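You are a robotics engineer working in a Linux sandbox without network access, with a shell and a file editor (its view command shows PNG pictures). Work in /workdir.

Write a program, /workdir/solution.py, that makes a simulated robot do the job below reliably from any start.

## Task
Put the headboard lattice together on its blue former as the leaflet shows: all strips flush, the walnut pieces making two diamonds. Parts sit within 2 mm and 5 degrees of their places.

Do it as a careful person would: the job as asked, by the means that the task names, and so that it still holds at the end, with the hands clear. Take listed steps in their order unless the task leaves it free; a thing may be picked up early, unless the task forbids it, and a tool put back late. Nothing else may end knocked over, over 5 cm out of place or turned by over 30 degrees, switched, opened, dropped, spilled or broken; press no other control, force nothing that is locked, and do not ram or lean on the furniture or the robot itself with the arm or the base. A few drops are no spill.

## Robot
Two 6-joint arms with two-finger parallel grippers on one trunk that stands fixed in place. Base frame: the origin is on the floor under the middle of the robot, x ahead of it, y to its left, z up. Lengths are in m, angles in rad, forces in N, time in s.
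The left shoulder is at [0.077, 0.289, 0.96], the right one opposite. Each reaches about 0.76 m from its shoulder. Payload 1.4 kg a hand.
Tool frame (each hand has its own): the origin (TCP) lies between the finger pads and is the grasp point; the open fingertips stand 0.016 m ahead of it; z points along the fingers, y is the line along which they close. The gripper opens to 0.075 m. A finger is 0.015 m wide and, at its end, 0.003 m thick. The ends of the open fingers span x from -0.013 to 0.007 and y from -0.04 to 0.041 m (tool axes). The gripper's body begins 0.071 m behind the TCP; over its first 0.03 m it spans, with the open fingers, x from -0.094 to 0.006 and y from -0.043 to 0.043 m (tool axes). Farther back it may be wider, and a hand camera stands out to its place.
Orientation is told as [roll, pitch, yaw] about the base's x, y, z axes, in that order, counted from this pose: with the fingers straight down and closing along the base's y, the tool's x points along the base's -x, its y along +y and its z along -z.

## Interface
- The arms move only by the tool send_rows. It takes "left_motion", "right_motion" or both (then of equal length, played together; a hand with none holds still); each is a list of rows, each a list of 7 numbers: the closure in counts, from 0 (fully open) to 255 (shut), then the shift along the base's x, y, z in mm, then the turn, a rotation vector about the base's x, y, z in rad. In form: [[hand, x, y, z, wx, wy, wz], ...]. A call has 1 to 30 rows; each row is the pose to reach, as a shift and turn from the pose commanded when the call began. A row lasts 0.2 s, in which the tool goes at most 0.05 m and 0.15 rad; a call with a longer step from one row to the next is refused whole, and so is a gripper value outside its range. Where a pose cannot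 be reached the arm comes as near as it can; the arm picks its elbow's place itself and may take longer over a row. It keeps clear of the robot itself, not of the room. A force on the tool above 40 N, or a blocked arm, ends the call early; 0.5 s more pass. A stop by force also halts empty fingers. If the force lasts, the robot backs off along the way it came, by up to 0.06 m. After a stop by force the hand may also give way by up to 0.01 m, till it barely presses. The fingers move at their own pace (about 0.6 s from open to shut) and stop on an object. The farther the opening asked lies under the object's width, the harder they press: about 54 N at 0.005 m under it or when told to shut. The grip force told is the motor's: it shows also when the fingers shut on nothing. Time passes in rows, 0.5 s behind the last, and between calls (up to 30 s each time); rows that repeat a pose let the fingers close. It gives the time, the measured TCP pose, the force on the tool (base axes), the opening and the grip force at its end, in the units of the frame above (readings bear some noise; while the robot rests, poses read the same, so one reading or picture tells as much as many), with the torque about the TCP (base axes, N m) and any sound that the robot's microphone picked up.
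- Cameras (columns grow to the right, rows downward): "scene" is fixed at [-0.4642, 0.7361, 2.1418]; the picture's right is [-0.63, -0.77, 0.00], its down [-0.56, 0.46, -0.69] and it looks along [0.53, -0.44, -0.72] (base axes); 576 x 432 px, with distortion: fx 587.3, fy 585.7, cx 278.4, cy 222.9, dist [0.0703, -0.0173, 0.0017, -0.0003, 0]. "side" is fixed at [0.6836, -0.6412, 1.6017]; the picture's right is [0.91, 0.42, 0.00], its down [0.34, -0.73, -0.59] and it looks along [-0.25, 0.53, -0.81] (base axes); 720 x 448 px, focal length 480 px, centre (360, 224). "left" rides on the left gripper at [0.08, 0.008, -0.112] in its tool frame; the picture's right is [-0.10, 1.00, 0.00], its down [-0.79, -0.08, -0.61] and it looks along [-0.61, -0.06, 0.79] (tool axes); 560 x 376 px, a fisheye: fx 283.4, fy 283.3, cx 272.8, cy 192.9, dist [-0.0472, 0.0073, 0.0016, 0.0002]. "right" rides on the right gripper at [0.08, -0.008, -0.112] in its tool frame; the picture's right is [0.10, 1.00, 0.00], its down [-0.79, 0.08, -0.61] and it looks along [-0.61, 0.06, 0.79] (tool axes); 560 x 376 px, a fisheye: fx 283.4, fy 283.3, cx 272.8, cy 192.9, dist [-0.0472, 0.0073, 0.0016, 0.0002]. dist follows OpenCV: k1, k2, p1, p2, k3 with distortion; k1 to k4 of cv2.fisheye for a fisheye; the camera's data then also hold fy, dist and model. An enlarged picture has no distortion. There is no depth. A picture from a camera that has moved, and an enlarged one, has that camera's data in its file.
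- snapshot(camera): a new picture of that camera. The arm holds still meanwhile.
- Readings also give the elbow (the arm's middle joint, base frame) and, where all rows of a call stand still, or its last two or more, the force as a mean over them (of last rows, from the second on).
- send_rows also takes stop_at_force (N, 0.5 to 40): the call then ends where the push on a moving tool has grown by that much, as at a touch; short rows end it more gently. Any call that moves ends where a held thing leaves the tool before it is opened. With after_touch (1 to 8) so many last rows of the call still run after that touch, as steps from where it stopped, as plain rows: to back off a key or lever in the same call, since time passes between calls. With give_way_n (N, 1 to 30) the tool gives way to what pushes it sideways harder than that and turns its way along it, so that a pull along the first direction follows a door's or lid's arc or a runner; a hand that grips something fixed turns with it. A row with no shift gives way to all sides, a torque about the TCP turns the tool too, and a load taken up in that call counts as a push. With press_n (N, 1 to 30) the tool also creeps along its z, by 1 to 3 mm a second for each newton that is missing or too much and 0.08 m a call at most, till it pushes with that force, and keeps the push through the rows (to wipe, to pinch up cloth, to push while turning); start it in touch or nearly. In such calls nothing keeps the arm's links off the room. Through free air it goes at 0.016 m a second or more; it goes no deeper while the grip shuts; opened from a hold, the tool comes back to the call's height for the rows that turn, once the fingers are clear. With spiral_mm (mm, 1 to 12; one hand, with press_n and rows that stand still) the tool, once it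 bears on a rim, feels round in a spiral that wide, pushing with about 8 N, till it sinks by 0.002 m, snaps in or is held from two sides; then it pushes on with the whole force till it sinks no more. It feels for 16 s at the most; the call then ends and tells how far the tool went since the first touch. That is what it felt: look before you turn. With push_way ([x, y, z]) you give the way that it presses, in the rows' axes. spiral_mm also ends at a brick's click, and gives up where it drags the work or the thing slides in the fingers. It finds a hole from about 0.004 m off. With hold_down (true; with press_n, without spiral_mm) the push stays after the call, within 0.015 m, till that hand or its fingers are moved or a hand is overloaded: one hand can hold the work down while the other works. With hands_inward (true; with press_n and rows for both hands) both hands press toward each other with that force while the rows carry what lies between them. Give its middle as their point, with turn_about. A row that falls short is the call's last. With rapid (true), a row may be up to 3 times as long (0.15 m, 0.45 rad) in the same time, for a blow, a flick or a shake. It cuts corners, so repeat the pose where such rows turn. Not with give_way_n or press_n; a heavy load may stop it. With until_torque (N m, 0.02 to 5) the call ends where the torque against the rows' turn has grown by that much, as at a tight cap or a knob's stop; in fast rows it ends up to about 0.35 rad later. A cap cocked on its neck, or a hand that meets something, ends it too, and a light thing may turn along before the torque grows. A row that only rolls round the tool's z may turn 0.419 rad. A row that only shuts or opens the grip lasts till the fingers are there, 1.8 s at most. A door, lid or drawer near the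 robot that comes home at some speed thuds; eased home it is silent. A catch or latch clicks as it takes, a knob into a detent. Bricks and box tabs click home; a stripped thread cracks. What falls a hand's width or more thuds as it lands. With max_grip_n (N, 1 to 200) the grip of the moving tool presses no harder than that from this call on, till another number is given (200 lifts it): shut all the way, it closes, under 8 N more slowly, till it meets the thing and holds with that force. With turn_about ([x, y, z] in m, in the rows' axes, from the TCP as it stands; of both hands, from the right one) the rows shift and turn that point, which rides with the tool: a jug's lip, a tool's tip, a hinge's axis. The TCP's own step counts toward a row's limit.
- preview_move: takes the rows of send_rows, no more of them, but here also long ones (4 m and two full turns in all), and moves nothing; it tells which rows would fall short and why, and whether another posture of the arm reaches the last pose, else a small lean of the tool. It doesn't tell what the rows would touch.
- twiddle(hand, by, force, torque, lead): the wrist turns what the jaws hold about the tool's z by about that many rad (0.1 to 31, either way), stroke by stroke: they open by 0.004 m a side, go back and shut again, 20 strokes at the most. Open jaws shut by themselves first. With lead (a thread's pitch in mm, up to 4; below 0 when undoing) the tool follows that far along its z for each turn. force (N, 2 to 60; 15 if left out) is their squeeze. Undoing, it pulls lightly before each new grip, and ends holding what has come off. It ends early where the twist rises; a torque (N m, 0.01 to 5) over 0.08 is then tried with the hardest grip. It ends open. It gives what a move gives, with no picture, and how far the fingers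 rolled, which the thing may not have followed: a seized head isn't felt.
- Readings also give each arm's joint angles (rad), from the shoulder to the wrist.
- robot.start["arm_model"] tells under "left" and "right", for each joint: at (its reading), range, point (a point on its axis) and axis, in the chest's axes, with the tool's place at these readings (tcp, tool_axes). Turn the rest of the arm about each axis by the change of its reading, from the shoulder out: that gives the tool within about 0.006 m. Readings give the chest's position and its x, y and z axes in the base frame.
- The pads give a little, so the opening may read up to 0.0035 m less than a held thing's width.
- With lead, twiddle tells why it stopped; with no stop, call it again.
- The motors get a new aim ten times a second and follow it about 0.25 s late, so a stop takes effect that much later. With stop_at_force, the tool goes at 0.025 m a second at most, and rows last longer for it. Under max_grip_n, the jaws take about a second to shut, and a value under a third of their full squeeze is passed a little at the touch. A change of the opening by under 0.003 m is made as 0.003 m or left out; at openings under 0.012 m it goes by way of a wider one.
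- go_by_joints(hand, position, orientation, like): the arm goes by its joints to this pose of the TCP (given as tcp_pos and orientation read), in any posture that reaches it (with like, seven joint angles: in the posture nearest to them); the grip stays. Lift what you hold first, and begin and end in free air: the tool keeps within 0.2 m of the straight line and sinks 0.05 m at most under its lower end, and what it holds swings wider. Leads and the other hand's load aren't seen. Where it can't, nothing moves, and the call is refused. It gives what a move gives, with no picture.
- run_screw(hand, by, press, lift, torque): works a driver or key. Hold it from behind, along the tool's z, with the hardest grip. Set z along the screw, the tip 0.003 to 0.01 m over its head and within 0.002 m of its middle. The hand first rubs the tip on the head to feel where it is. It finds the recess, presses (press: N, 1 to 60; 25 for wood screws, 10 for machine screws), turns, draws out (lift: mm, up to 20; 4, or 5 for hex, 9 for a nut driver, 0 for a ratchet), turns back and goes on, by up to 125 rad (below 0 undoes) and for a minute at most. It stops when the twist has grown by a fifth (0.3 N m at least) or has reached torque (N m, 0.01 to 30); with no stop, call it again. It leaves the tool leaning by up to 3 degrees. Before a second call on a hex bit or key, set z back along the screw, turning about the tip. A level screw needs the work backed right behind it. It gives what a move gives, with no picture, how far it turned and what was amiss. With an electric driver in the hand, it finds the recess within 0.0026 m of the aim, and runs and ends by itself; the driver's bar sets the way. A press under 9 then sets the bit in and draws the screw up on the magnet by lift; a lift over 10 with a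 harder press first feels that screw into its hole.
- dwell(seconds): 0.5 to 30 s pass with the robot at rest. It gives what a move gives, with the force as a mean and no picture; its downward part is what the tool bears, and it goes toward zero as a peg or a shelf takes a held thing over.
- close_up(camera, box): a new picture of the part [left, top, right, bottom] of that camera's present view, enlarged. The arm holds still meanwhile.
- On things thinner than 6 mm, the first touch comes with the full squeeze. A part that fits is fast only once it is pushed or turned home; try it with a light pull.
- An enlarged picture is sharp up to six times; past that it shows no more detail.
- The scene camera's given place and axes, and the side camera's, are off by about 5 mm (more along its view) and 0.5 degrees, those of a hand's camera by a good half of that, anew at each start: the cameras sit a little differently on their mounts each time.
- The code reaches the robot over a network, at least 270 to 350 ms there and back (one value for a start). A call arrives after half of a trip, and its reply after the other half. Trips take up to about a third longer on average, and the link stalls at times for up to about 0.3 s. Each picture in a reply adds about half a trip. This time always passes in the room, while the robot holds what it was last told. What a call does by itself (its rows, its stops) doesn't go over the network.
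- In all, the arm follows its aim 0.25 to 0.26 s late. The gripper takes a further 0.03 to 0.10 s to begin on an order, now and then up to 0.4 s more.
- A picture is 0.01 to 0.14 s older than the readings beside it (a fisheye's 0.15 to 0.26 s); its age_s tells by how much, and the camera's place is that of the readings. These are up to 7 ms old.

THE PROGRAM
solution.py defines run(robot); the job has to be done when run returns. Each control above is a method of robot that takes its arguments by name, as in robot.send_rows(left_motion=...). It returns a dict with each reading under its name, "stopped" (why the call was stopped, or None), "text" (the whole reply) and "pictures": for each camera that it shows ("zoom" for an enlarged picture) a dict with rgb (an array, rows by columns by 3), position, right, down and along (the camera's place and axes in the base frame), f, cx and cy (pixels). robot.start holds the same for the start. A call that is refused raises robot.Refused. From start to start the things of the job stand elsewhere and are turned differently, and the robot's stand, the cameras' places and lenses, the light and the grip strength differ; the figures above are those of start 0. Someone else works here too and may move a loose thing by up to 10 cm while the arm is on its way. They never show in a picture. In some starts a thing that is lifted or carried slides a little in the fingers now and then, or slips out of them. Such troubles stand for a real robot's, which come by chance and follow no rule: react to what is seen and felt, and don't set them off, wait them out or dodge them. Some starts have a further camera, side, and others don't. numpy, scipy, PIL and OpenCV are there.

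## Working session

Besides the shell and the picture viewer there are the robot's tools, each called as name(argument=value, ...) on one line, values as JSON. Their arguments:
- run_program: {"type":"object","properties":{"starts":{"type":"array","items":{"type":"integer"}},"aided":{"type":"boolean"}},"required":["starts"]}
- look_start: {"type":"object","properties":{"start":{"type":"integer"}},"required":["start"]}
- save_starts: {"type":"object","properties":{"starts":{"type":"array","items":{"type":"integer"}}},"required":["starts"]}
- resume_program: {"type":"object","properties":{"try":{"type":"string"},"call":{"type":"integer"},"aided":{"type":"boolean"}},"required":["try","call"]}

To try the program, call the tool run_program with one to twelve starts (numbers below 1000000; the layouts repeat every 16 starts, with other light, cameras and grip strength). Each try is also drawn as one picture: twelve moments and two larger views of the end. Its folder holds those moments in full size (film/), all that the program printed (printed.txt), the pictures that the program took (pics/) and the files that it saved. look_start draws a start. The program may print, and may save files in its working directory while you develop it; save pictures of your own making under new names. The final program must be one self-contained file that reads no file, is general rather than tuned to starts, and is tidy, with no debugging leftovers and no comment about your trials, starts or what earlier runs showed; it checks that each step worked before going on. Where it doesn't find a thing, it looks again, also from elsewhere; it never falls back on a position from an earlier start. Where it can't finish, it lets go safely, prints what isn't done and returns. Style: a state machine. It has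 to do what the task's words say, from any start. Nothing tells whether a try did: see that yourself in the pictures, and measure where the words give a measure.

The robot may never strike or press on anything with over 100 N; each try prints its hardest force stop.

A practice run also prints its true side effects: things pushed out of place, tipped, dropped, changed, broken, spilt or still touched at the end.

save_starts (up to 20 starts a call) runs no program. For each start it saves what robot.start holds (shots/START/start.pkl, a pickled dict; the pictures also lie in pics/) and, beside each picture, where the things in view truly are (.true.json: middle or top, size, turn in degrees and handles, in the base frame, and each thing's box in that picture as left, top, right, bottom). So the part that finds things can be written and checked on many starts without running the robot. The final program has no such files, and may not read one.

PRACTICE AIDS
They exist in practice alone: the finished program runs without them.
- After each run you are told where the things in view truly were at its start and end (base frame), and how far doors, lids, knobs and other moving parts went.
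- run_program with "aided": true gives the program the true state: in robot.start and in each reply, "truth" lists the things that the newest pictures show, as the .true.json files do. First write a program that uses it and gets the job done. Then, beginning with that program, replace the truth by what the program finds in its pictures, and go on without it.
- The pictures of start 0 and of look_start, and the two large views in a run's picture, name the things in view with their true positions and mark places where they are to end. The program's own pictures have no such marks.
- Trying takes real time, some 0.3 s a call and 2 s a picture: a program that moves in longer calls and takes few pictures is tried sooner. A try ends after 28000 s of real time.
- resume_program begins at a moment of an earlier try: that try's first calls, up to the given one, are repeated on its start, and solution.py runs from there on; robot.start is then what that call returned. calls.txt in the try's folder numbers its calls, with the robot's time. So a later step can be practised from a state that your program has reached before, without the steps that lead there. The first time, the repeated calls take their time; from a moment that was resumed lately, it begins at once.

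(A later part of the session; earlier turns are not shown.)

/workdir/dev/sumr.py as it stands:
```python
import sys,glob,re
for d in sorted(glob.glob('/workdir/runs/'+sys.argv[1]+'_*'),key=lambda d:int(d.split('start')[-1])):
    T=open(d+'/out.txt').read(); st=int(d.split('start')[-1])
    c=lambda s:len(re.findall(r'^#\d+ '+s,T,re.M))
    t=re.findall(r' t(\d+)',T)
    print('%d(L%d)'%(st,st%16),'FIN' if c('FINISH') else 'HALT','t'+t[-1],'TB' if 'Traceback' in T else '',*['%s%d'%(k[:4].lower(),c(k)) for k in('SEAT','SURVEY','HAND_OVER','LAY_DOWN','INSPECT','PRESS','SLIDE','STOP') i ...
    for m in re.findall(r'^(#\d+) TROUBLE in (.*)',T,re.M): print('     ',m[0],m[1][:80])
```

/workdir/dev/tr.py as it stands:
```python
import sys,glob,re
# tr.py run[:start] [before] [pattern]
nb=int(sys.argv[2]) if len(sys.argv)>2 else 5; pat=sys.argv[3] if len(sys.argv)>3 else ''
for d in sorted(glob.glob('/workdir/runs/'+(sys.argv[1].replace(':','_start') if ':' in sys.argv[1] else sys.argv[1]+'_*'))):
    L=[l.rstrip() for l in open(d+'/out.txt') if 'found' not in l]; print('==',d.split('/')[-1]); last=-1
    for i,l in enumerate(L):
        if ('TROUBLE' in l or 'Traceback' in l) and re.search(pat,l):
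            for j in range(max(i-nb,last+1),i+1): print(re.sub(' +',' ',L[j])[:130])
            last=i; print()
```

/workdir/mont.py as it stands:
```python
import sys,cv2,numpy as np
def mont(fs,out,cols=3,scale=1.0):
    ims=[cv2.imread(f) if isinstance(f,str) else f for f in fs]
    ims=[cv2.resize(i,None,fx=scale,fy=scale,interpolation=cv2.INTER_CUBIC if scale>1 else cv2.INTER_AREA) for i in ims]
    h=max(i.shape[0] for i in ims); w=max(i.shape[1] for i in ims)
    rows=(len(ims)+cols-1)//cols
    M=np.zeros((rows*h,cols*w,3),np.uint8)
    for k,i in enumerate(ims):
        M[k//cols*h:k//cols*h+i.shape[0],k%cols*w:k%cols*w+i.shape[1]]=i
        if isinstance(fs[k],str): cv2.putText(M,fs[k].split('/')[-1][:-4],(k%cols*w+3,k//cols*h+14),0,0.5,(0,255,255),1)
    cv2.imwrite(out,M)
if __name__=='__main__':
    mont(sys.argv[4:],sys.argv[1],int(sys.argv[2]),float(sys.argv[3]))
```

run_program(starts=[32,36,37,38,39,40,41,43,44,45,46,47])

```text
start 32: the program ran to its end; ended at 1380 s after 540 calls; force stops 0; side effects: none; picture: runs/039_start32/film.png
truly, at the start (base frame, m): long lattice strip middle [0.35, 0.0, 0.749], turned -90.0 degrees; long lattice strip middle [0.391, 0.0, 0.749], turned -90.0 degrees; long lattice strip middle [0.432, 0.0, 0.749], turned -90.0 degrees; short lattice strip middle [0.5, 0.216, 0.749], turned -90.0 degrees; short lattice strip middle [0.483, 0.254, 0.749], turned 93.0 degrees; short lattice strip middle [0.5, 0.296, 0.749], turned -90.0 degrees; short lattice strip middle [0.574, 0.329, 0.749], turned -88.0 degrees; short lattice strip middle [0.5, 0.376, 0.749], turned -90.0 degrees; walnut diagonal middle [0.352, -0.237, 0.749], turned -43.0 degrees; walnut diagonal middle [0.659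, -0.347, 0.749], turned 143.0 degrees; walnut diagonal middle [0.428, -0.313, 0.749], turned 177.0 degrees; walnut diagonal middle [0.34, -0.346, 0.749], turned 122.0 degrees; walnut diagonal middle [0.411, -0.225, 0.749], turned -87.0 degrees; walnut diagonal middle [0.61, -0.243, 0.749], turned 6.0 degrees; walnut diagonal middle [0.56, -0.296, 0.749], turned 0.0 degrees; walnut diagonal middle [0.56, -0.336, 0.749], turned 0.0 degrees
truly, at the end (base frame, m): long lattice strip middle [0.627, -0.005, 0.774], turned -91.0 degrees; long lattice strip middle [0.487, -0.004, 0.774], turned -91.0 degrees; long lattice strip middle [0.557, -0.004, 0.774], turned -91.0 degrees; short lattice strip middle [0.558, 0.135, 0.774], turned -90.0 degrees; short lattice strip middle [0.557, -0.004, 0.774], turned 89.0 degrees; short lattice strip middle [0.558, 0.065, 0.774], turned -91.0 degrees; short lattice strip middle [0.556, -0.074, 0.774], turned -91.0 degrees; short lattice strip middle [0.556, -0.144, 0.774], turned -91.0 degrees; walnut diagonal middle [0.521, -0.039, 0.774], turned 45.0 degrees; walnut diagonal middle [0.593, 0.1, 0.774], turned 134.0 degrees; walnut diagonal middle [0.591, -0.11, 0.774], turned -135.0 degrees; walnut diagonal middle [0.522, 0.031, 0.774], turned -46.0 degrees; walnut diagonal middle [0.591, -0.04, 0.774], turned 134.0 degrees; walnut diagonal middle [0.592, 0.03, 0.774], turned 45.0 degrees; walnut diagonal middle [0.523, 0.101, 0.774], turned 45.0 degrees; walnut diagonal middle [0.521, -0.109, 0.774], turned -46.0 degrees
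Could not guide the part into its place: the short strip does not go in

start 36: the program ran to its end; ended at 1405 s after 578 calls; force stops 0; side effects: none; picture: runs/039_start36/film.png
truly, at the start (base frame, m): long lattice strip middle [0.4, -0.1, 0.749], turned -90.0 degrees; long lattice strip middle [0.441, -0.1, 0.749], turned -90.0 degrees; long lattice strip middle [0.482, -0.1, 0.749], turned -90.0 degrees; short lattice strip middle [0.508, 0.11, 0.749], turned 84.0 degrees; short lattice strip middle [0.55, 0.156, 0.749], turned -90.0 degrees; short lattice strip middle [0.55, 0.196, 0.749], turned -90.0 degrees; short lattice strip middle [0.55, 0.236, 0.749], turned -90.0 degrees; short lattice strip middle [0.55, 0.276, 0.749], turned -90.0 degrees; walnut diagonal middle [0.482, -0.359, 0.749], turned 125.0 degrees; walnut diagonal middle [0.698, -0.448, 0.749], turned 93.0 degrees; walnut diagonal middle [0.409, -0.427, 0.749], turned -16.0 degrees; walnut diagonal middle [0.383, -0.317, 0.749], turned -146.0 degrees; walnut diagonal middle [0.535, -0.359, 0.749], turned 87.0 degrees; walnut diagonal middle [0.61, -0.356, 0.749], turned 0.0 degrees; walnut diagonal middle [0.525, -0.458, 0.749], turned -177.0 degrees; walnut diagonal middle [0.695, -0.341, 0.749], turned 110.0 degrees
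truly, at the end (base frame, m): long lattice strip middle [0.68, -0.102, 0.774], turned -90.0 degrees; long lattice strip middle [0.54, -0.102, 0.774], turned -90.0 degrees; long lattice strip middle [0.61, -0.102, 0.774], turned -90.0 degrees; short lattice strip middle [0.61, -0.102, 0.774], turned 90.0 degrees; short lattice strip middle [0.61, -0.032, 0.774], turned -90.0 degrees; short lattice strip middle [0.61, -0.172, 0.774], turned -90.0 degrees; short lattice strip middle [0.61, -0.242, 0.774], turned -90.0 degrees; short lattice strip middle [0.611, 0.038, 0.774], turned -90.0 degrees; walnut diagonal middle [0.644, -0.207, 0.774], turned -134.0 degrees; walnut diagonal middle [0.645, 0.003, 0.774], turned 134.0 degrees; walnut diagonal middle [0.575, 0.003, 0.774], turned 46.0 degrees; walnut diagonal middle [0.574, -0.207, 0.774], turned 134.0 degrees; walnut diagonal middle [0.575, -0.067, 0.774], turned -45.0 degrees; walnut diagonal middle [0.645, -0.137, 0.774], turned -45.0 degrees; walnut diagonal middle [0.575, -0.137, 0.774], turned -135.0 degrees; walnut diagonal middle [0.645, -0.067, 0.774], turned -135.0 degrees

start 37: the program ran to its end; ended at 1115 s after 428 calls; force stops 0; side effects: none; picture: runs/039_start37/film.png
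truly, at the start (base frame, m): long lattice strip middle [0.3, -0.15, 0.749], turned -90.0 degrees; long lattice strip middle [0.341, -0.15, 0.749], turned -90.0 degrees; long lattice strip middle [0.382, -0.15, 0.749], turned -90.0 degrees; short lattice strip middle [0.45, 0.066, 0.749], turned -90.0 degrees; short lattice strip middle [0.45, 0.106, 0.749], turned -90.0 degrees; short lattice strip middle [0.45, 0.146, 0.749], turned -90.0 degrees; short lattice strip middle [0.468, 0.196, 0.749], turned 89.0 degrees; short lattice strip middle [0.45, 0.226, 0.749], turned -90.0 degrees; walnut diagonal middle [0.39, -0.366, 0.749], turned 0.0 degrees; walnut diagonal middle [0.39, -0.406, 0.749], turned 0.0 degrees; walnut diagonal middle [0.572, -0.45, 0.749], turned 89.0 degrees; walnut diagonal middle [0.513, -0.541, 0.745], turned 64.0 degrees; walnut diagonal middle [0.51, -0.366, 0.749], turned 0.0 degrees; walnut diagonal middle [0.466, -0.472, 0.749], turned -174.0 degrees; walnut diagonal middle [0.356, -0.464, 0.749], turned 72.0 degrees; walnut diagonal middle [0.268, -0.45, 0.74], turned 41.0 degrees
truly, at the end (base frame, m): long lattice strip middle [0.43, -0.128, 0.774], turned -90.0 degrees; long lattice strip middle [0.5, -0.127, 0.774], turned -90.0 degrees; long lattice strip middle [0.57, -0.127, 0.774], turned -90.0 degrees; short lattice strip middle [0.5, -0.057, 0.774], turned -90.0 degrees; short lattice strip middle [0.5, -0.127, 0.774], turned -90.0 degrees; short lattice strip middle [0.501, -0.198, 0.774], turned -90.0 degrees; short lattice strip middle [0.5, 0.012, 0.774], turned 90.0 degrees; short lattice strip middle [0.501, -0.268, 0.774], turned -90.0 degrees; walnut diagonal middle [0.39, -0.366, 0.749], turned 0.0 degrees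; walnut diagonal middle [0.465, -0.163, 0.774], turned 46.0 degrees; walnut diagonal middle [0.572, -0.45, 0.749], turned 89.0 degrees; walnut diagonal middle [0.512, -0.542, 0.745], turned 64.0 degrees; walnut diagonal middle [0.464, -0.091, 0.784], turned -44.0 degrees; walnut diagonal middle [0.465, -0.233, 0.774], turned 135.0 degrees; walnut diagonal middle [0.356, -0.464, 0.749], turned 72.0 degrees; walnut diagonal middle [0.266, -0.45, 0.74], turned 42.0 degrees
Could not guide the part into its place: the walnut piece does not go in
Could not look the lattice over: the walnut piece at x -35, y 35 mm of the former is not in its place
Could not pick a part up: the walnut piece lies otherwise than it seemed
Could not pick a part up: the walnut piece is not where it was
Could not choose the next part and place: no walnut piece can be brought to its place
Could not pick a part up: the walnut piece is not where it was

start 38: the program ran to its end; ended at 1315 s after 523 calls; force stops 0; side effects: none; picture: runs/039_start38/film.png
truly, at the start (base frame, m): long lattice strip middle [0.35, 0.05, 0.749], turned -90.0 degrees; long lattice strip middle [0.391, 0.05, 0.749], turned -90.0 degrees; long lattice strip middle [0.432, 0.05, 0.749], turned -90.0 degrees; short lattice strip middle [0.5, 0.266, 0.749], turned -90.0 degrees; short lattice strip middle [0.5, 0.306, 0.749], turned -90.0 degrees; short lattice strip middle [0.5, 0.346, 0.749], turned -90.0 degrees; short lattice strip middle [0.5, 0.386, 0.749], turned -90.0 degrees; short lattice strip middle [0.5, 0.426, 0.749], turned -90.0 degrees; walnut diagonal middle [0.377, -0.177, 0.749], turned 5.0 degrees; walnut diagonal middle [0.588, -0.17, 0.749], turned 4.0 degrees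; walnut diagonal middle [0.353, -0.262, 0.749], turned -71.0 degrees; walnut diagonal middle [0.471, -0.29, 0.749], turned 67.0 degrees; walnut diagonal middle [0.566, -0.256, 0.749], turned -38.0 degrees; walnut diagonal middle [0.56, -0.206, 0.749], turned 0.0 degrees; walnut diagonal middle [0.561, -0.324, 0.74], turned 165.0 degrees; walnut diagonal middle [0.646, -0.254, 0.749], turned 103.0 degrees
truly, at the end (base frame, m): long lattice strip middle [0.632, 0.05, 0.774], turned -89.0 degrees; long lattice strip middle [0.492, 0.049, 0.774], turned -89.0 degrees; long lattice strip middle [0.562, 0.049, 0.774], turned -89.0 degrees; short lattice strip middle [0.561, 0.119, 0.774], turned -89.0 degrees; short lattice strip middle [0.562, -0.021, 0.774], turned -90.0 degrees; short lattice strip middle [0.56, 0.189, 0.774], turned -89.0 degrees; short lattice strip middle [0.562, 0.049, 0.774], turned -90.0 degrees; short lattice strip middle [0.563, -0.091, 0.774], turned -89.0 degrees; walnut diagonal middle [0.597, 0.014, 0.774], turned -45.0 degrees; walnut diagonal middle [0.525, 0.154, 0.774], turned 46.0 degrees; walnut diagonal middle [0.526, 0.084, 0.774], turned -45.0 degrees; walnut diagonal middle [0.597, -0.055, 0.774], turned 46.0 degrees; walnut diagonal middle [0.527, 0.014, 0.774], turned 46.0 degrees; walnut diagonal middle [0.527, -0.056, 0.774], turned -45.0 degrees; walnut diagonal middle [0.596, 0.084, 0.774], turned -134.0 degrees; walnut diagonal middle [0.595, 0.154, 0.774], turned 135.0 degrees

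start 39: the program ran to its end; ended at 1279 s after 464 calls; force stops 2, the hardest at 40 N; side effects: none; picture: runs/039_start39/film.png
truly, at the start (base frame, m): long lattice strip middle [0.3, 0.0, 0.749], turned -90.0 degrees; long lattice strip middle [0.341, 0.0, 0.749], turned -90.0 degrees; long lattice strip middle [0.382, 0.0, 0.749], turned -90.0 degrees; short lattice strip middle [0.45, 0.216, 0.749], turned -90.0 degrees; short lattice strip middle [0.45, 0.256, 0.749], turned -90.0 degrees; short lattice strip middle [0.45, 0.296, 0.749], turned -90.0 degrees; short lattice strip middle [0.477, 0.333, 0.749], turned -92.0 degrees; short lattice strip middle [0.45, 0.376, 0.749], turned -90.0 degrees; walnut diagonal middle [0.444, -0.238, 0.749], turned -37.0 degrees; walnut diagonal middle [0.307, -0.254, 0.749], turned -173.0 degrees; walnut diagonal middle [0.34, -0.206, 0.749], turned 171.0 degrees; walnut diagonal middle [0.427, -0.292, 0.749], turned 175.0 degrees; walnut diagonal middle [0.365, -0.368, 0.74], turned -180.0 degrees; walnut diagonal middle [0.532, -0.388, 0.74], turned 147.0 degrees; walnut diagonal middle [0.591, -0.247, 0.749], turned 98.0 degrees; walnut diagonal middle [0.603, -0.363, 0.748], turned 110.0 degrees
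truly, at the end (base frame, m): long lattice strip middle [0.441, 0.001, 0.774], turned -90.0 degrees; long lattice strip middle [0.511, 0.0, 0.774], turned -90.0 degrees; long lattice strip middle [0.581, 0.0, 0.774], turned -90.0 degrees; short lattice strip middle [0.511, -0.069, 0.774], turned -90.0 degrees; short lattice strip middle [0.511, 0.071, 0.774], turned -90.0 degrees; short lattice strip middle [0.511, 0.001, 0.774], turned -90.0 degrees; short lattice strip middle [0.512, 0.141, 0.774], turned -90.0 degrees; short lattice strip middle [0.511, -0.14, 0.774], turned -90.0 degrees; walnut diagonal middle [0.476, -0.104, 0.774], turned 134.0 degrees; walnut diagonal middle [0.307, -0.254, 0.749], turned -173.0 degrees; walnut diagonal middle [0.34, -0.206, 0.749], turned 171.0 degrees; walnut diagonal middle [0.476, 0.036, 0.774], turned 135.0 degrees; walnut diagonal middle [0.476, -0.034, 0.774], turned -135.0 degrees; walnut diagonal middle [0.476, 0.106, 0.774], turned -135.0 degrees; walnut diagonal middle [0.58, -0.247, 0.743], turned 98.0 degrees; walnut diagonal middle [0.545, -0.104, 0.774], turned -134.0 degrees
Could not guide the part into its place: the walnut piece does not go in
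Could not guide the part into its place: the walnut piece does not go in
Could not pick a part up: the walnut piece lies otherwise than it seemed
Could not get clear after a trouble: the right arm was stopped: stopped in row 7 (right hand): the force on the tool passed its limit at 40 N (the readings are from after the stop); the commanded pose is now the measured one
Could not get clear after a trouble: the right arm was stopped: stopped in row 6 (right hand): the force on the tool passed its limit at 40 N (the readings are from after the stop); the commanded pose is now the measured one
Could not pick a part up: the right arm does not reach that far

start 40: the program ran to its end; ended at 1850 s after 694 calls; force stops 0; side effects: none; picture: runs/039_start40/film.png
truly, at the start (base frame, m): long lattice strip middle [0.35, 0.0, 0.749], turned -90.0 degrees; long lattice strip middle [0.391, 0.0, 0.749], turned -90.0 degrees; long lattice strip middle [0.432, 0.0, 0.749], turned -90.0 degrees; short lattice strip middle [0.438, 0.207, 0.749], turned 95.0 degrees; short lattice strip middle [0.53, 0.249, 0.749], turned -86.0 degrees; short lattice strip middle [0.494, 0.284, 0.749], turned 90.0 degrees; short lattice strip middle [0.5, 0.336, 0.749], turned -90.0 degrees; short lattice strip middle [0.5, 0.376, 0.749], turned -90.0 degrees; walnut diagonal middle [0.444, -0.38, 0.734], turned 167.0 degrees; walnut diagonal middle [0.618, -0.388, 0.74], turned 145.0 degrees; walnut diagonal middle [0.356, -0.326, 0.749], turned 74.0 degrees; walnut diagonal middle [0.644, -0.307, 0.749], turned 120.0 degrees; walnut diagonal middle [0.355, -0.235, 0.749], turned -13.0 degrees; walnut diagonal middle [0.491, -0.237, 0.749], turned 88.0 degrees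; walnut diagonal middle [0.458, -0.28, 0.749], turned 85.0 degrees; walnut diagonal middle [0.557, -0.292, 0.749], turned -107.0 degrees
truly, at the end (base frame, m): long lattice strip middle [0.554, 0.0, 0.774], turned -89.0 degrees; long lattice strip middle [0.414, -0.002, 0.774], turned -89.0 degrees; long lattice strip middle [0.484, -0.001, 0.774], turned -89.0 degrees; short lattice strip middle [0.483, 0.068, 0.774], turned 91.0 degrees; short lattice strip middle [0.484, -0.001, 0.774], turned -89.0 degrees; short lattice strip middle [0.485, -0.071, 0.774], turned 91.0 degrees; short lattice strip middle [0.486, -0.142, 0.774], turned -89.0 degrees; short lattice strip middle [0.482, 0.138, 0.774], turned -89.0 degrees; walnut diagonal middle [0.518, 0.104, 0.774], turned -45.0 degrees; walnut diagonal middle [0.519, 0.034, 0.774], turned -134.0 degrees; walnut diagonal middle [0.449, 0.033, 0.774], turned -44.0 degrees; walnut diagonal middle [0.52, -0.036, 0.774], turned 135.0 degrees; walnut diagonal middle [0.521, -0.106, 0.774], turned 47.0 degrees; walnut diagonal middle [0.444, -0.04, 0.78], turned -138.0 degrees; walnut diagonal middle [0.448, 0.103, 0.774], turned 46.0 degrees; walnut diagonal middle [0.451, -0.107, 0.774], turned 135.0 degrees
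Could not pick a part up: the left arm was stopped: stopped in row 6 (left hand): the held thing left the tool; the commanded pose is now the measured one
Could not pick a part up: the fingers do not get down beside the walnut piece
Could not pick a part up: the fingers do not get down beside the walnut piece
Could not look the lattice over: the walnut piece at x -35, y -35 mm of the former is not in its place
Could not pick a part up: the walnut piece is not where it was
Could not pick a part up: the walnut piece is not where it was

start 41: the program ran to its end; ended at 1094 s after 440 calls; force stops 0; side effects: la brace7 is still touched; picture: runs/039_start41/film.png
truly, at the start (base frame, m): long lattice strip middle [0.35, -0.1, 0.749], turned -90.0 degrees; long lattice strip middle [0.391, -0.1, 0.749], turned -90.0 degrees; long lattice strip middle [0.432, -0.1, 0.749], turned -90.0 degrees; short lattice strip middle [0.462, 0.107, 0.749], turned 95.0 degrees; short lattice strip middle [0.446, 0.163, 0.749], turned -85.0 degrees; short lattice strip middle [0.5, 0.196, 0.749], turned -90.0 degrees; short lattice strip middle [0.5, 0.236, 0.749], turned -90.0 degrees; short lattice strip middle [0.53, 0.275, 0.749], turned 94.0 degrees; walnut diagonal middle [0.469, -0.387, 0.749], turned 35.0 degrees; walnut diagonal middle [0.536, -0.349, 0.749], turned -93.0 degrees; walnut diagonal middle [0.737, -0.402, 0.74], turned -40.0 degrees; walnut diagonal middle [0.338, -0.439, 0.749], turned -143.0 degrees; walnut diagonal middle [0.341, -0.373, 0.749], turned 153.0 degrees; walnut diagonal middle [0.654, -0.394, 0.749], turned -75.0 degrees; walnut diagonal middle [0.338, -0.313, 0.749], turned 29.0 degrees; walnut diagonal middle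 [0.441, -0.476, 0.734], turned 175.0 degrees
truly, at the end (base frame, m): long lattice strip middle [0.571, -0.106, 0.774], turned -90.0 degrees; long lattice strip middle [0.431, -0.106, 0.774], turned -90.0 degrees; long lattice strip middle [0.501, -0.106, 0.774], turned -90.0 degrees; short lattice strip middle [0.501, -0.106, 0.774], turned 90.0 degrees; short lattice strip middle [0.501, -0.176, 0.774], turned -90.0 degrees; short lattice strip middle [0.501, -0.246, 0.774], turned -90.0 degrees; short lattice strip middle [0.501, -0.036, 0.774], turned -90.0 degrees; short lattice strip middle [0.501, 0.034, 0.774], turned 90.0 degrees; walnut diagonal middle [0.466, -0.141, 0.774], turned 45.0 degrees; walnut diagonal middle [0.465, -0.211, 0.774], turned 135.0 degrees; walnut diagonal middle [0.737, -0.402, 0.74], turned -40.0 degrees; walnut diagonal middle [0.535, -0.211, 0.774], turned -135.0 degrees; walnut diagonal middle [0.466, -0.071, 0.774], turned 135.0 degrees; walnut diagonal middle [0.536, -0.141, 0.774], turned -46.0 degrees; walnut diagonal middle [0.466, -0.001, 0.774], turned 45.0 degrees; walnut diagonal middle [0.335, -0.068, 0.871], turned 177.0 degrees
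Could not lay the part down, to take it anew: a pose is out of the left arm's reach
Could not lay the part down, to take it anew: a pose is out of the left arm's reach
Could not lay the part down, to take it anew: a pose is out of the left arm's reach
Could not lay the part down, to take it anew: a pose is out of the left arm's reach
Could not lay the part down, to take it anew: a pose is out of the left arm's reach
Could not lay the part down, to take it anew: a pose is out of the left arm's reach

start 43: the program ran to its end; ended at 1406 s after 588 calls; force stops 0; side effects: none; picture: runs/039_start43/film.png
truly, at the start (base frame, m): long lattice strip middle [0.404, -0.215, 0.749], turned 87.0 degrees; long lattice strip middle [0.441, -0.05, 0.749], turned -90.0 degrees; long lattice strip middle [0.482, -0.05, 0.749], turned -90.0 degrees; short lattice strip middle [0.55, 0.166, 0.749], turned -90.0 degrees; short lattice strip middle [0.55, 0.206, 0.749], turned -90.0 degrees; short lattice strip middle [0.55, 0.246, 0.749], turned -90.0 degrees; short lattice strip middle [0.55, 0.286, 0.749], turned -90.0 degrees; short lattice strip middle [0.55, 0.326, 0.749], turned -90.0 degrees; walnut diagonal middle [0.49, -0.266, 0.749], turned 0.0 degrees; walnut diagonal middle [0.49, -0.306, 0.749], turned 0.0 degrees; walnut diagonal middle [0.49, -0.346, 0.749], turned 0.0 degrees; walnut diagonal middle [0.486, -0.431, 0.74], turned -179.0 degrees; walnut diagonal middle [0.619, -0.271, 0.749], turned 20.0 degrees; walnut diagonal middle [0.61, -0.306, 0.749], turned 0.0 degrees; walnut diagonal middle [0.61, -0.346, 0.749], turned 0.0 degrees; walnut diagonal middle [0.651, -0.43, 0.739], turned -146.0 degrees
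truly, at the end (base frame, m): long lattice strip middle [0.675, -0.046, 0.774], turned 90.0 degrees; long lattice strip middle [0.535, -0.046, 0.774], turned -90.0 degrees; long lattice strip middle [0.605, -0.046, 0.774], turned -90.0 degrees; short lattice strip middle [0.605, -0.115, 0.774], turned -90.0 degrees; short lattice strip middle [0.606, 0.095, 0.774], turned -90.0 degrees; short lattice strip middle [0.605, -0.046, 0.774], turned -90.0 degrees; short lattice strip middle [0.606, 0.025, 0.774], turned -90.0 degrees; short lattice strip middle [0.605, -0.185, 0.774], turned -90.0 degrees; walnut diagonal middle [0.641, -0.01, 0.774], turned 45.0 degrees; walnut diagonal middle [0.571, -0.01, 0.774], turned 134.0 degrees; walnut diagonal middle [0.64, -0.08, 0.774], turned -45.0 degrees; walnut diagonal middle [0.571, -0.081, 0.774], turned -135.0 degrees; walnut diagonal middle [0.571, 0.06, 0.774], turned 46.0 degrees; walnut diagonal middle [0.64, -0.15, 0.774], turned 46.0 degrees; walnut diagonal middle [0.571, -0.15, 0.774], turned -46.0 degrees; walnut diagonal middle [0.641, 0.06, 0.774], turned -46.0 degrees

start 44: the program ran to its end; ended at 1633 s after 640 calls; force stops 0; side effects: none; picture: runs/039_start44/film.png
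truly, at the start (base frame, m): long lattice strip middle [0.4, 0.05, 0.749], turned -90.0 degrees; long lattice strip middle [0.441, 0.05, 0.749], turned -90.0 degrees; long lattice strip middle [0.482, 0.05, 0.749], turned -90.0 degrees; short lattice strip middle [0.55, 0.266, 0.749], turned -90.0 degrees; short lattice strip middle [0.55, 0.306, 0.749], turned -90.0 degrees; short lattice strip middle [0.55, 0.346, 0.749], turned -90.0 degrees; short lattice strip middle [0.55, 0.386, 0.749], turned -90.0 degrees; short lattice strip middle [0.55, 0.426, 0.749], turned -90.0 degrees; walnut diagonal middle [0.428, -0.135, 0.749], turned 0.0 degrees; walnut diagonal middle [0.502, -0.185, 0.749], turned 43.0 degrees; walnut diagonal middle [0.558, -0.197, 0.749], turned 92.0 degrees; walnut diagonal middle [0.426, -0.244, 0.749], turned 91.0 degrees; walnut diagonal middle [0.615, -0.2, 0.749], turned 47.0 degrees; walnut diagonal middle [0.703, -0.189, 0.749], turned 45.0 degrees; walnut diagonal middle [0.652, -0.29, 0.749], turned 37.0 degrees; walnut diagonal middle [0.555, -0.286, 0.749], turned 29.0 degrees
truly, at the end (base frame, m): long lattice strip middle [0.674, 0.049, 0.774], turned -90.0 degrees; long lattice strip middle [0.534, 0.049, 0.774], turned -90.0 degrees; long lattice strip middle [0.604, 0.049, 0.774], turned -90.0 degrees; short lattice strip middle [0.603, 0.189, 0.774], turned -90.0 degrees; short lattice strip middle [0.605, -0.021, 0.774], turned -90.0 degrees; short lattice strip middle [0.604, 0.049, 0.774], turned -90.0 degrees; short lattice strip middle [0.604, 0.119, 0.774], turned -90.0 degrees; short lattice strip middle [0.605, -0.091, 0.774], turned -90.0 degrees; walnut diagonal middle [0.569, 0.084, 0.774], turned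 -45.0 degrees; walnut diagonal middle [0.57, 0.014, 0.774], turned 46.0 degrees; walnut diagonal middle [0.64, 0.014, 0.774], turned -45.0 degrees; walnut diagonal middle [0.64, -0.056, 0.774], turned 46.0 degrees; walnut diagonal middle [0.569, 0.154, 0.774], turned 46.0 degrees; walnut diagonal middle [0.638, 0.154, 0.774], turned -45.0 degrees; walnut diagonal middle [0.639, 0.085, 0.774], turned 46.0 degrees; walnut diagonal middle [0.57, -0.056, 0.774], turned -45.0 degrees
Could not guide the part into its place: the walnut piece does not go in
Could not guide the part into its place: the walnut piece does not go in

start 45: the program ran to its end; ended at 1451 s after 597 calls; force stops 0; side effects: none; picture: runs/039_start45/film.png
truly, at the start (base frame, m): long lattice strip middle [0.359, -0.309, 0.749], turned 89.0 degrees; long lattice strip middle [0.391, -0.1, 0.749], turned -90.0 degrees; long lattice strip middle [0.432, -0.1, 0.749], turned -90.0 degrees; short lattice strip middle [0.5, 0.116, 0.749], turned -90.0 degrees; short lattice strip middle [0.5, 0.156, 0.749], turned -90.0 degrees; short lattice strip middle [0.5, 0.196, 0.749], turned -90.0 degrees; short lattice strip middle [0.53, 0.241, 0.749], turned -88.0 degrees; short lattice strip middle [0.5, 0.276, 0.749], turned -90.0 degrees; walnut diagonal middle [0.44, -0.316, 0.749], turned 0.0 degrees; walnut diagonal middle [0.506, -0.348, 0.749], turned -169.0 degrees; walnut diagonal middle [0.43, -0.419, 0.749], turned -174.0 degrees; walnut diagonal middle [0.51, -0.472, 0.734], turned 2.0 degrees; walnut diagonal middle [0.584, -0.375, 0.749], turned -78.0 degrees; walnut diagonal middle [0.653, -0.351, 0.749], turned 136.0 degrees; walnut diagonal middle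 [0.66, -0.46, 0.743], turned 81.0 degrees; walnut diagonal middle [0.56, -0.436, 0.749], turned 0.0 degrees
truly, at the end (base frame, m): long lattice strip middle [0.571, -0.098, 0.774], turned 90.0 degrees; long lattice strip middle [0.431, -0.099, 0.774], turned -90.0 degrees; long lattice strip middle [0.501, -0.098, 0.774], turned -90.0 degrees; short lattice strip middle [0.501, -0.169, 0.774], turned -90.0 degrees; short lattice strip middle [0.501, -0.029, 0.774], turned -90.0 degrees; short lattice strip middle [0.501, 0.041, 0.774], turned -90.0 degrees; short lattice strip middle [0.501, -0.098, 0.774], turned -90.0 degrees; short lattice strip middle [0.502, -0.239, 0.774], turned -90.0 degrees; walnut diagonal middle [0.466, -0.204, 0.774], turned -45.0 degrees; walnut diagonal middle [0.466, -0.134, 0.774], turned -135.0 degrees; walnut diagonal middle [0.465, -0.063, 0.774], turned 135.0 degrees; walnut diagonal middle [0.535, -0.134, 0.774], turned -46.0 degrees; walnut diagonal middle [0.537, -0.204, 0.774], turned 45.0 degrees; walnut diagonal middle [0.536, -0.063, 0.774], turned -135.0 degrees; walnut diagonal middle [0.66, -0.464, 0.742], turned 81.0 degrees; walnut diagonal middle [0.465, 0.006, 0.774], turned 45.0 degrees
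Could not pick a part up: the walnut piece is not in the fingers
Could not pick a part up: the walnut piece is not where it was
Could not pick a part up: the fingers do not get down beside the walnut piece
Could not pick a part up: the walnut piece is not in the fingers
Could not pick a part up: the fingers do not get down beside the walnut piece
Could not choose the next part and place: no walnut piece can be brought to its place

start 46: the program ran to its end; ended at 1314 s after 526 calls; force stops 0; side effects: none; picture: runs/039_start46/film.png
truly, at the start (base frame, m): long lattice strip middle [0.35, -0.1, 0.749], turned -90.0 degrees; long lattice strip middle [0.391, -0.1, 0.749], turned -90.0 degrees; long lattice strip middle [0.432, -0.1, 0.749], turned -90.0 degrees; short lattice strip middle [0.5, 0.116, 0.749], turned -90.0 degrees; short lattice strip middle [0.5, 0.156, 0.749], turned -90.0 degrees; short lattice strip middle [0.5, 0.196, 0.749], turned -90.0 degrees; short lattice strip middle [0.5, 0.236, 0.749], turned -90.0 degrees; short lattice strip middle [0.5, 0.276, 0.749], turned -90.0 degrees; walnut diagonal middle [0.403, -0.433, 0.749], turned 177.0 degrees; walnut diagonal middle [0.475, -0.47, 0.74], turned -3.0 degrees; walnut diagonal middle [0.47, -0.36, 0.749], turned -48.0 degrees; walnut diagonal middle [0.374, -0.47, 0.74], turned 180.0 degrees; walnut diagonal middle [0.582, -0.332, 0.749], turned -5.0 degrees; walnut diagonal middle [0.596, -0.375, 0.749], turned 1.0 degrees; walnut diagonal middle [0.351, -0.367, 0.749], turned 105.0 degrees; walnut diagonal middle [0.631, -0.483, 0.745], turned -53.0 degrees
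truly, at the end (base frame, m): long lattice strip middle [0.625, -0.096, 0.774], turned -90.0 degrees; long lattice strip middle [0.485, -0.096, 0.774], turned -90.0 degrees; long lattice strip middle [0.555, -0.096, 0.774], turned -90.0 degrees; short lattice strip middle [0.554, -0.166, 0.774], turned -90.0 degrees; short lattice strip middle [0.554, -0.236, 0.774], turned -90.0 degrees; short lattice strip middle [0.555, -0.096, 0.774], turned -90.0 degrees; short lattice strip middle [0.554, -0.026, 0.774], turned -90.0 degrees; short lattice strip middle [0.554, 0.044, 0.774], turned -90.0 degrees; walnut diagonal middle [0.519, 0.009, 0.774], turned -134.0 degrees; walnut diagonal middle [0.589, -0.061, 0.774], turned 45.0 degrees; walnut diagonal middle [0.519, -0.131, 0.774], turned 46.0 degrees; walnut diagonal middle [0.589, -0.131, 0.774], turned 134.0 degrees; walnut diagonal middle [0.519, -0.201, 0.774], turned -46.0 degrees; walnut diagonal middle [0.519, -0.061, 0.774], turned -45.0 degrees; walnut diagonal middle [0.589, -0.201, 0.774], turned -134.0 degrees; walnut diagonal middle [0.589, 0.009, 0.774], turned -46.0 degrees

start 47: the program ran to its end; ended at 1266 s after 488 calls; force stops 0; side effects: none; picture: runs/039_start47/film.png
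truly, at the start (base frame, m): long lattice strip middle [0.3, -0.1, 0.749], turned -90.0 degrees; long lattice strip middle [0.341, -0.1, 0.749], turned -90.0 degrees; long lattice strip middle [0.382, -0.1, 0.749], turned -90.0 degrees; short lattice strip middle [0.45, 0.116, 0.749], turned -90.0 degrees; short lattice strip middle [0.45, 0.156, 0.749], turned -90.0 degrees; short lattice strip middle [0.561, 0.194, 0.749], turned 93.0 degrees; short lattice strip middle [0.45, 0.236, 0.749], turned -90.0 degrees; short lattice strip middle [0.45, 0.276, 0.749], turned -90.0 degrees; walnut diagonal middle [0.609, -0.345, 0.749], turned 43.0 degrees; walnut diagonal middle [0.3, -0.476, 0.74], turned -167.0 degrees; walnut diagonal middle [0.39, -0.396, 0.749], turned 0.0 degrees; walnut diagonal middle [0.313, -0.393, 0.749], turned 88.0 degrees; walnut diagonal middle [0.51, -0.316, 0.749], turned 0.0 degrees; walnut diagonal middle [0.473, -0.385, 0.749], turned -55.0 degrees; walnut diagonal middle [0.458, -0.474, 0.74], turned 1.0 degrees; walnut diagonal middle [0.567, -0.445, 0.749], turned 65.0 degrees
truly, at the end (base frame, m): long lattice strip middle [0.441, -0.1, 0.774], turned -90.0 degrees; long lattice strip middle [0.511, -0.1, 0.774], turned -90.0 degrees; long lattice strip middle [0.581, -0.1, 0.774], turned -90.0 degrees; short lattice strip middle [0.511, -0.1, 0.774], turned -90.0 degrees; short lattice strip middle [0.511, 0.04, 0.774], turned -90.0 degrees; short lattice strip middle [0.511, -0.24, 0.774], turned 90.0 degrees; short lattice strip middle [0.511, -0.03, 0.774], turned -90.0 degrees; short lattice strip middle [0.511, -0.17, 0.774], turned -90.0 degrees; walnut diagonal middle [0.475, 0.005, 0.774], turned 45.0 degrees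; walnut diagonal middle [0.475, -0.065, 0.774], turned 135.0 degrees; walnut diagonal middle [0.475, -0.135, 0.774], turned 45.0 degrees; walnut diagonal middle [0.546, -0.066, 0.774], turned -135.0 degrees; walnut diagonal middle [0.546, -0.135, 0.774], turned -45.0 degrees; walnut diagonal middle [0.475, -0.205, 0.774], turned -45.0 degrees; walnut diagonal middle [0.546, -0.205, 0.774], turned 46.0 degrees; walnut diagonal middle [0.545, 0.005, 0.774], turned -46.0 degrees
```

```bash
cd /workdir && python dev/sumr.py 039 && grep -v found runs/039_start37/out.txt | tail -75 | cut -c1-125 | sed 's/  */ /g' | sed -n 1,75p
```

```text
32(L0) FIN t1373  seat17 surv1 lay_3 insp18 slid2 0
      #191 seat : the short strip does not go in
36(L4) FIN t1398  seat16 surv1 lay_3 insp16 slid3 0
37(L5) HALT t1102  seat12 surv5 lay_1 insp13 pres2 0
      #310 seat : the walnut piece does not go in
      #359 inspect : the walnut piece at x -35, y 35 mm of the former is not in its place
      #381 pick : the walnut piece lies otherwise than it seemed
      #404 pick : the walnut piece is not where it was
      #407 choose : no walnut piece can be brought to its place
      #423 pick : the walnut piece is not where it was
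      #428 pick : the walnut piece is not where it was
38(L6) FIN t1308  seat16 surv1 lay_1 insp18 slid2 0
39(L7) HALT t1277  seat15 surv1 lay_2 insp21 stop2 0
      #295 seat : the walnut piece does not go in
      #353 seat : the walnut piece does not go in
      #459 pick : the walnut piece lies otherwise than it seemed
      #460 recover : the right arm was stopped: stopped in row 7 (right hand): the force on
      #461 recover : the right arm was stopped: stopped in row 6 (right hand): the force on
      #463 pick : the right arm does not reach that far
      #464 recover : the right arm does not reach that far
40(L8) HALT t1841  seat16 surv7 hand1 lay_2 insp19 pres2 slid3 stop1 0
      #130 pick : the left arm was stopped: stopped in row 6 (left hand): the held thing le
      #492 pick : the fingers do not get down beside the walnut piece
      #527 pick : the fingers do not get down beside the walnut piece
      #632 inspect : the walnut piece at x -35, y -35 mm of the former is not in its place
      #674 pick : the walnut piece is not where it was
      #683 pick : the walnut piece is not where it was
      #694 pick : the walnut piece is not where it was
41(L9) HALT t1085  seat14 surv1 hand1 lay_8 insp1 slid1 0
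      #438 lay_down : a pose is out of the left arm's reach
      #439 lay_down : a pose is out of the left arm's reach
      #440 lay_down : a pose is out of the left arm's reach
      #440 lay_down : a pose is out of the left arm's reach
      #440 lay_down : a pose is out of the left arm's reach
      #440 lay_down : a pose is out of the left arm's reach
      #440 lay_down : a pose is out of the left arm's reach
43(L11) FIN t1399  seat16 surv1 hand1 lay_3 insp16 pres1 slid3 0
44(L12) FIN t1626  seat18 surv1 lay_3 insp42 slid2 0
      #359 seat : the walnut piece does not go in
      #490 seat : the walnut piece does not go in
45(L13) HALT t1447  seat15 surv10 hand1 lay_2 slid1 0
      #415 pick : the walnut piece is not in the fingers
      #427 pick : the walnut piece is not where it was
      #464 pick : the fingers do not get down beside the walnut piece
      #477 pick : the walnut piece is not in the fingers
      #516 pick : the fingers do not get down beside the walnut piece
      #594 choose : no walnut piece can be brought to its place
      #597 choose : no walnut piece can be brought to its place
46(L14) FIN t1307  seat16 surv1 lay_2 insp17 slid2 0
47(L15) FIN t1259  seat16 surv1 lay_3 insp18 0
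#320 play x 2.7 A 2.2 6.7 B 2.6 6.1 r 1.0 f 0.9 -3.1 2.9
#321 play x -0.5 A 2.5 0.8 B 2.3 0.9 r 0.8 f 1.3 -3.4 1.4
#323 CHECK right t824
#325 place walnut piece at x -35, y 35 None q 0.28 0.27
#325 place walnut piece at x -35, y -35 [-0.4 1.9] q 0.97 0.97
#325 INSPECT right t826
#327 place walnut piece at x -35, y 35 None q 0.11 0.11
#327 place short strip at x 0, y 70 [-0.6 2. ] q 0.71 0.72
#329 place walnut piece at x -35, y 35 None q 0.21 0.21
#331 place walnut piece at x -35, y 35 [ 0.8 19.7] q 0.18 0.65
#331 PRESS right t843
#337 CHECK right t863
#339 place walnut piece at x -35, y 35 None q 0.18 0.22
#339 INSPECT right t864
#341 place walnut piece at x -35, y 35 None q 0.13 0.11
#341 place short strip at x 0, y 70 [-0.7 2.1] q 0.75 0.75
#343 place walnut piece at x -35, y 35 None q 0.16 0.22
#345 place walnut piece at x -35, y 35 None q 0.16 0.17
#345 PRESS right t880
#351 CHECK right t899
#353 place walnut piece at x -35, y 35 None q 0.19 0.16
#353 INSPECT right t900
#355 place walnut piece at x -35, y 35 None q 0.13 0.10
#355 place short strip at x 0, y 70 [-0.9 2. ] q 0.77 0.79
#357 place walnut piece at x -35, y 35 None q 0.15 0.19
#359 place walnut piece at x -35, y 35 None q 0.12 0.15
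#359 TROUBLE in inspect : the walnut piece at x -35, y 35 mm of the former is not in its place
#359 RECOVER right t915
#359 INSPECT right t915
#361 place long strip at x 70, y 0 [-0.1 -0.1] q 0.91 0.91
#361 INSPECT right t921
#363 place long strip at x 0, y 0 [-0.2 0. ] q 0.91 0.91
#363 INSPECT right t925
#365 place long strip at x -70, y 0 [-0. -0.] q 0.95 0.95
#365 place walnut piece at x -35, y -35 [0.7 1.5] q 0.89 0.88
#365 INSPECT right t929
#367 place short strip at x 0, y 0 [0.1 0. ] q 0.93 0.94
#367 INSPECT right t936
#369 place short strip at x 0, y 70 [ 0.2 -0.4] q 0.91 0.91
#369 INSPECT right t938
#371 place short strip at x 0, y 140 [ 0.2 -0.5] q 0.80 0.81
#371 INSPECT right t941
#373 place short strip at x 0, y -70 [ 0.5 -0.1] q 0.93 0.93
#373 INSPECT right t945
#375 place short strip at x 0, y -140 [ 0.1 -0.2] q 0.64 0.64
#375 INSPECT right t948
#377 place walnut piece at x -35, y -105 [0.5 1.4] q 0.91 0.90
#377 CHOOSE 0.3s walnut piece [476 -108 773 y-44 up1.0] along 0 dir [ 0.2 0. -1. ]
#377 PICK right t952
#379 part q 0.56 1.5 -3.6 0.2 | -0.1 1.1 0.3 
#381 part q 0.53 6.4 5.2 -6.5 | -89.9 -0.7 -1.0 
#381 TROUBLE in pick : the walnut piece lies otherwise than it seemed
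#381 RECOVER right t962
#382 MAKE_ROOM right t966
#384 part q 0.61 0.0 -0.1 -7.1 | -0.0 0.9 0.1 
#400 SURVEY right t1004
#402 CHOOSE 1.2s walnut piece [472 -231 766 y-44 up-0.0] along 9 dir [ 0.2 1. -0. ]
#402 PICK right t1010
#404 part q 0.77 9.9 -5.9 -3.1 | 89.9 -0.6 -1.2 REJECTED
#404 TROUBLE in pick : the walnut piece is not where it was
#404 RECOVER right t1019
#405 SURVEY right t1022
#407 TROUBLE in choose : no walnut piece can be brought to its place
#407 RECOVER right t1028
#407 SURVEY right t1028
#421 CHOOSE 5.8s walnut piece [438 -73 795 y81 up0.0] along 9 dir [ 0.1 1. -0. ]
#421 PICK right t1089
#423 part q 0.12 -0.7 1.8 -0.8 | -0.1 -0.1 -0.2 REJECTED
#423 TROUBLE in pick : the walnut piece is not where it was
#423 RECOVER right t1095
#423 SURVEY right t1095
#425 CHOOSE 0.5s walnut piece [473 -87 770 y-48 up1.0] along 9 dir [-0.2 0.3 -0.9]
#425 PICK right t1102
#428 part q 0.60 -10.0 -5.9 3.8 | 0.7 0.6 1.6 REJECTED
#428 TROUBLE in pick : the walnut piece is not where it was
```

```bash
cd /workdir && python dev/tr.py 039 9 "does not go in" | cut -c1-110; grep -v found runs/039_start37/out.txt | awk -F'[# ]' '($2>=310 && $2<=320)' | cut -c1-125 | sed 's/  */ /g'; python dev/show.py 039:37 3 0.8 0 - 304 312 325 327 331 379
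```

```text
== 039_start32
#175 part q 0.71 0.1 -0.5 -0.2 | -0.6 0.2 0.7
#177 part q 0.81 0.2 -0.3 0.2 | -0.2 -0.0 0.1
#179 took w 9.0 1.1 0.0 1.1 | 0.0 0.3 0.0
#181 SEAT left t452 short strip at x 0, y -70
#183 look x-30.3 A 14.3 56.1 B 22.0 63.2 r -5.3 q 0.19 0.27 dF [ -7.3 -20. 0.6] dH 5.3 0.4 3.0 | -0.2 0.2 0.5
#188 play x -9.4 A -2.0 22.3 B -2.7 20.6 r -0.4 f 0.9 0.9 6.4
#189 play x-10.7 A -2.3 22.0 B -2.4 20.5 r -0.7 f 3.2 4.3 5.1
#190 play x-12.4 A -1.1 21.8 B -2.0 22.2 r -0.1 f 1.9 1.2 4.8
#191 play x-13.7 A -1.7 30.4 B -2.4 30.6 r 0.1 f -1.6 -1.6 -1.0
#191 TROUBLE in seat : the short strip does not go in

== 039_start36
== 039_start37
#294 part q 0.74 2.6 2.1 -0.4 | 0.4 -0.1 0.3
#297 took w 7.0 -1.1 0.0 -0.1 | 0.0 -0.4 0.0
#299 SEAT right t739 walnut piece at x -35, y 35
#301 look x -7.5 A -4.9 44.7 B -7.5 51.2 r -0.1 q 0.22 0.59 dF [ 0.2 -2.2 1.5] dH -0.5 -0.2 0.1 | 0.1 0.0 -0.1
#306 play x 7.8 A 2.6 10.9 B 2.0 9.8 r 0.2 f 0.9 1.3 2.9
#307 play x 7.4 A 1.8 10.6 B 1.1 8.5 r -0.4 f 1.2 2.6 4.2
#308 play x 6.2 A -0.4 9.8 B -0.6 7.1 r -0.8 f 0.0 0.0 4.4
#309 play x 5.0 A -2.1 7.3 B -2.1 4.8 r -1.2 f -1.2 -1.8 4.3
#310 play x 5.2 A -1.7 32.9 B -1.8 32.0 r -1.2 f -0.4 -0.0 -1.3
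#310 TROUBLE in seat : the walnut piece does not go in

== 039_start38
== 039_start39
#282 look x -9.0 A -3.7 41.4 B -6.2 48.3 r -0.1 q 0.42 0.87 dF [-0.3 2.5 0.9] dH 0.8 -0.2 -0.6 | 0.1 0.2 -0.1
#286 play x -8.5 A -2.4 24.1 B -2.1 27.8 r -0.8 f 3.5 0.7 5.8
#287 play x -8.7 A -1.2 25.9 B -0.9 26.7 r -0.5 f 0.8 0.0 7.1
#289 play x -3.2 A 1.5 23.4 B 0.8 25.6 r 0.5 f 3.9 0.7 5.8
#291 play x 5.1 A -0.9 10.0 B -0.3 8.9 r -0.8 f 0.4 -0.0 2.5
#292 play x 2.5 A -0.1 8.8 B -0.0 7.1 r -0.3 f -1.8 -0.3 4.9
#293 play x 2.4 A 0.9 8.4 B 1.0 7.1 r 0.4 f 2.6 0.0 4.3
#294 play x 2.1 A 1.0 8.5 B 1.3 7.0 r 0.4 f 3.0 0.1 3.4
#295 play x 4.2 A 2.0 34.5 B 2.1 33.3 r 0.8 f 0.9 0.4 -0.7
#295 TROUBLE in seat : the walnut piece does not go in

#336 part q 0.59 9.7 1.6 -5.6 | -0.1 2.3 0.4
#339 took w 6.6 -0.0 0.0 0.5 | 0.0 0.1 0.0
#341 SEAT right t910 walnut piece at x -35, y 105
#343 look x -8.4 A -2.7 42.5 B -4.7 49.5 r -0.1 q 0.18 0.53 dF [0.8 1.8 3.1] dH 0.1 0.0 -0.2 | 0.0 0.0 -0.1
#347 play x -4.2 A -0.5 20.5 B -0.7 22.8 r -1.1 f 4.0 -0.3 5.6
#348 play x -4.8 A 0.2 22.0 B 0.3 21.9 r -0.3 f 3.2 -0.7 5.9
#350 play x -3.4 A 2.8 19.6 B 2.6 22.1 r 0.6 f 6.5 -0.1 5.5
#352 play x -2.0 A 0.9 20.3 B 0.7 22.1 r -0.7 f 5.7 0.5 5.4
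#353 play x -1.0 A 1.5 34.0 B 1.3 33.8 r -0.4 f 0.9 -0.2 -0.8
#353 TROUBLE in seat : the walnut piece does not go in

== 039_start40
== 039_start41
== 039_start43
== 039_start44
#341 part q 0.92 1.8 0.2 4.4 | -0.7 0.3 -0.1
#345 took w 6.9 1.4 0.0 2.9 | 0.0 0.1 0.0
#347 SEAT left t836 walnut piece at x -35, y 35
#349 look x -7.3 A -2.7 47.2 B -4.6 54.9 r 0.6 q 0.22 0.39 dF [-1. -2.4 -0. ] dH -0.7 -0.2 3.7 | -0.3 0.9 -0.1
#353 play x -8.6 A -2.6 17.4 B -2.5 21.8 r -1.5 f 2.4 0.7 6.6
#354 play x -9.1 A -2.2 19.4 B -2.3 20.9 r -0.6 f 3.0 1.0 8.0
#356 play x -6.9 A -1.7 17.3 B -2.1 21.2 r -0.0 f 4.0 0.7 7.5
#358 play x -5.4 A -2.9 17.6 B -2.9 21.1 r -1.1 f 3.0 1.3 7.8
#359 play x -1.2 A -1.3 32.1 B -1.6 31.4 r -0.8 f 0.9 0.5 -0.9
#359 TROUBLE in seat : the walnut piece does not go in

#472 part q 0.78 1.0 -0.3 1.9 | -0.4 -0.7 0.2
#476 took w 7.2 -0.0 0.0 2.4 | 0.0 -0.2 -0.0
#478 SEAT left t1202 walnut piece at x 35, y -35
#480 look x -8.4 A 0.5 46.4 B -2.0 51.8 r 0.3 q 0.17 0.29 dF [ 3.1 -2.2 0.4] dH 0.4 0.1 -0.2 | -0.1 -0.1 0.3
#484 play x -4.2 A -3.1 19.0 B -3.1 21.3 r -1.0 f 3.7 1.3 4.5
#485 play x -5.0 A -2.6 20.9 B -2.5 20.9 r -0.6 f 5.1 1.5 6.2
#487 play x -4.2 A -0.9 18.5 B -1.1 21.3 r 0.4 f 0.6 -0.0 6.1
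#489 play x -2.4 A -1.6 19.3 B -0.9 21.1 r -0.6 f 1.3 0.6 4.8
#490 play x -1.6 A -2.5 37.0 B -1.6 37.3 r -0.7 f 3.7 1.0 -0.4
#490 TROUBLE in seat : the walnut piece does not go in

== 039_start45
== 039_start46
== 039_start47
#310 play x 5.2 A -1.7 32.9 B -1.8 32.0 r -1.2 f -0.4 -0.0 -1.3
#310 TROUBLE in seat : the walnut piece does not go in
#310 RECOVER right t784
#312 SEAT right t785 walnut piece at x -35, y 35
#314 look x -9.3 A 1.3 43.8 B -0.5 49.0 r 0.4 q 0.23 0.23 dF [-0.2 0.3 1.3] dH -2.0 -0.0 -0.3 | -0.4 -1.0 0.4
#318 play x 7.7 A -0.9 10.7 B -0.3 9.9 r -0.3 f -0.4 1.3 4.1
#319 play x 6.9 A -0.3 10.3 B 0.2 8.7 r 0.3 f 0.5 -1.7 3.7
#320 play x 2.7 A 2.2 6.7 B 2.6 6.1 r 1.0 f 0.9 -3.1 2.9
```

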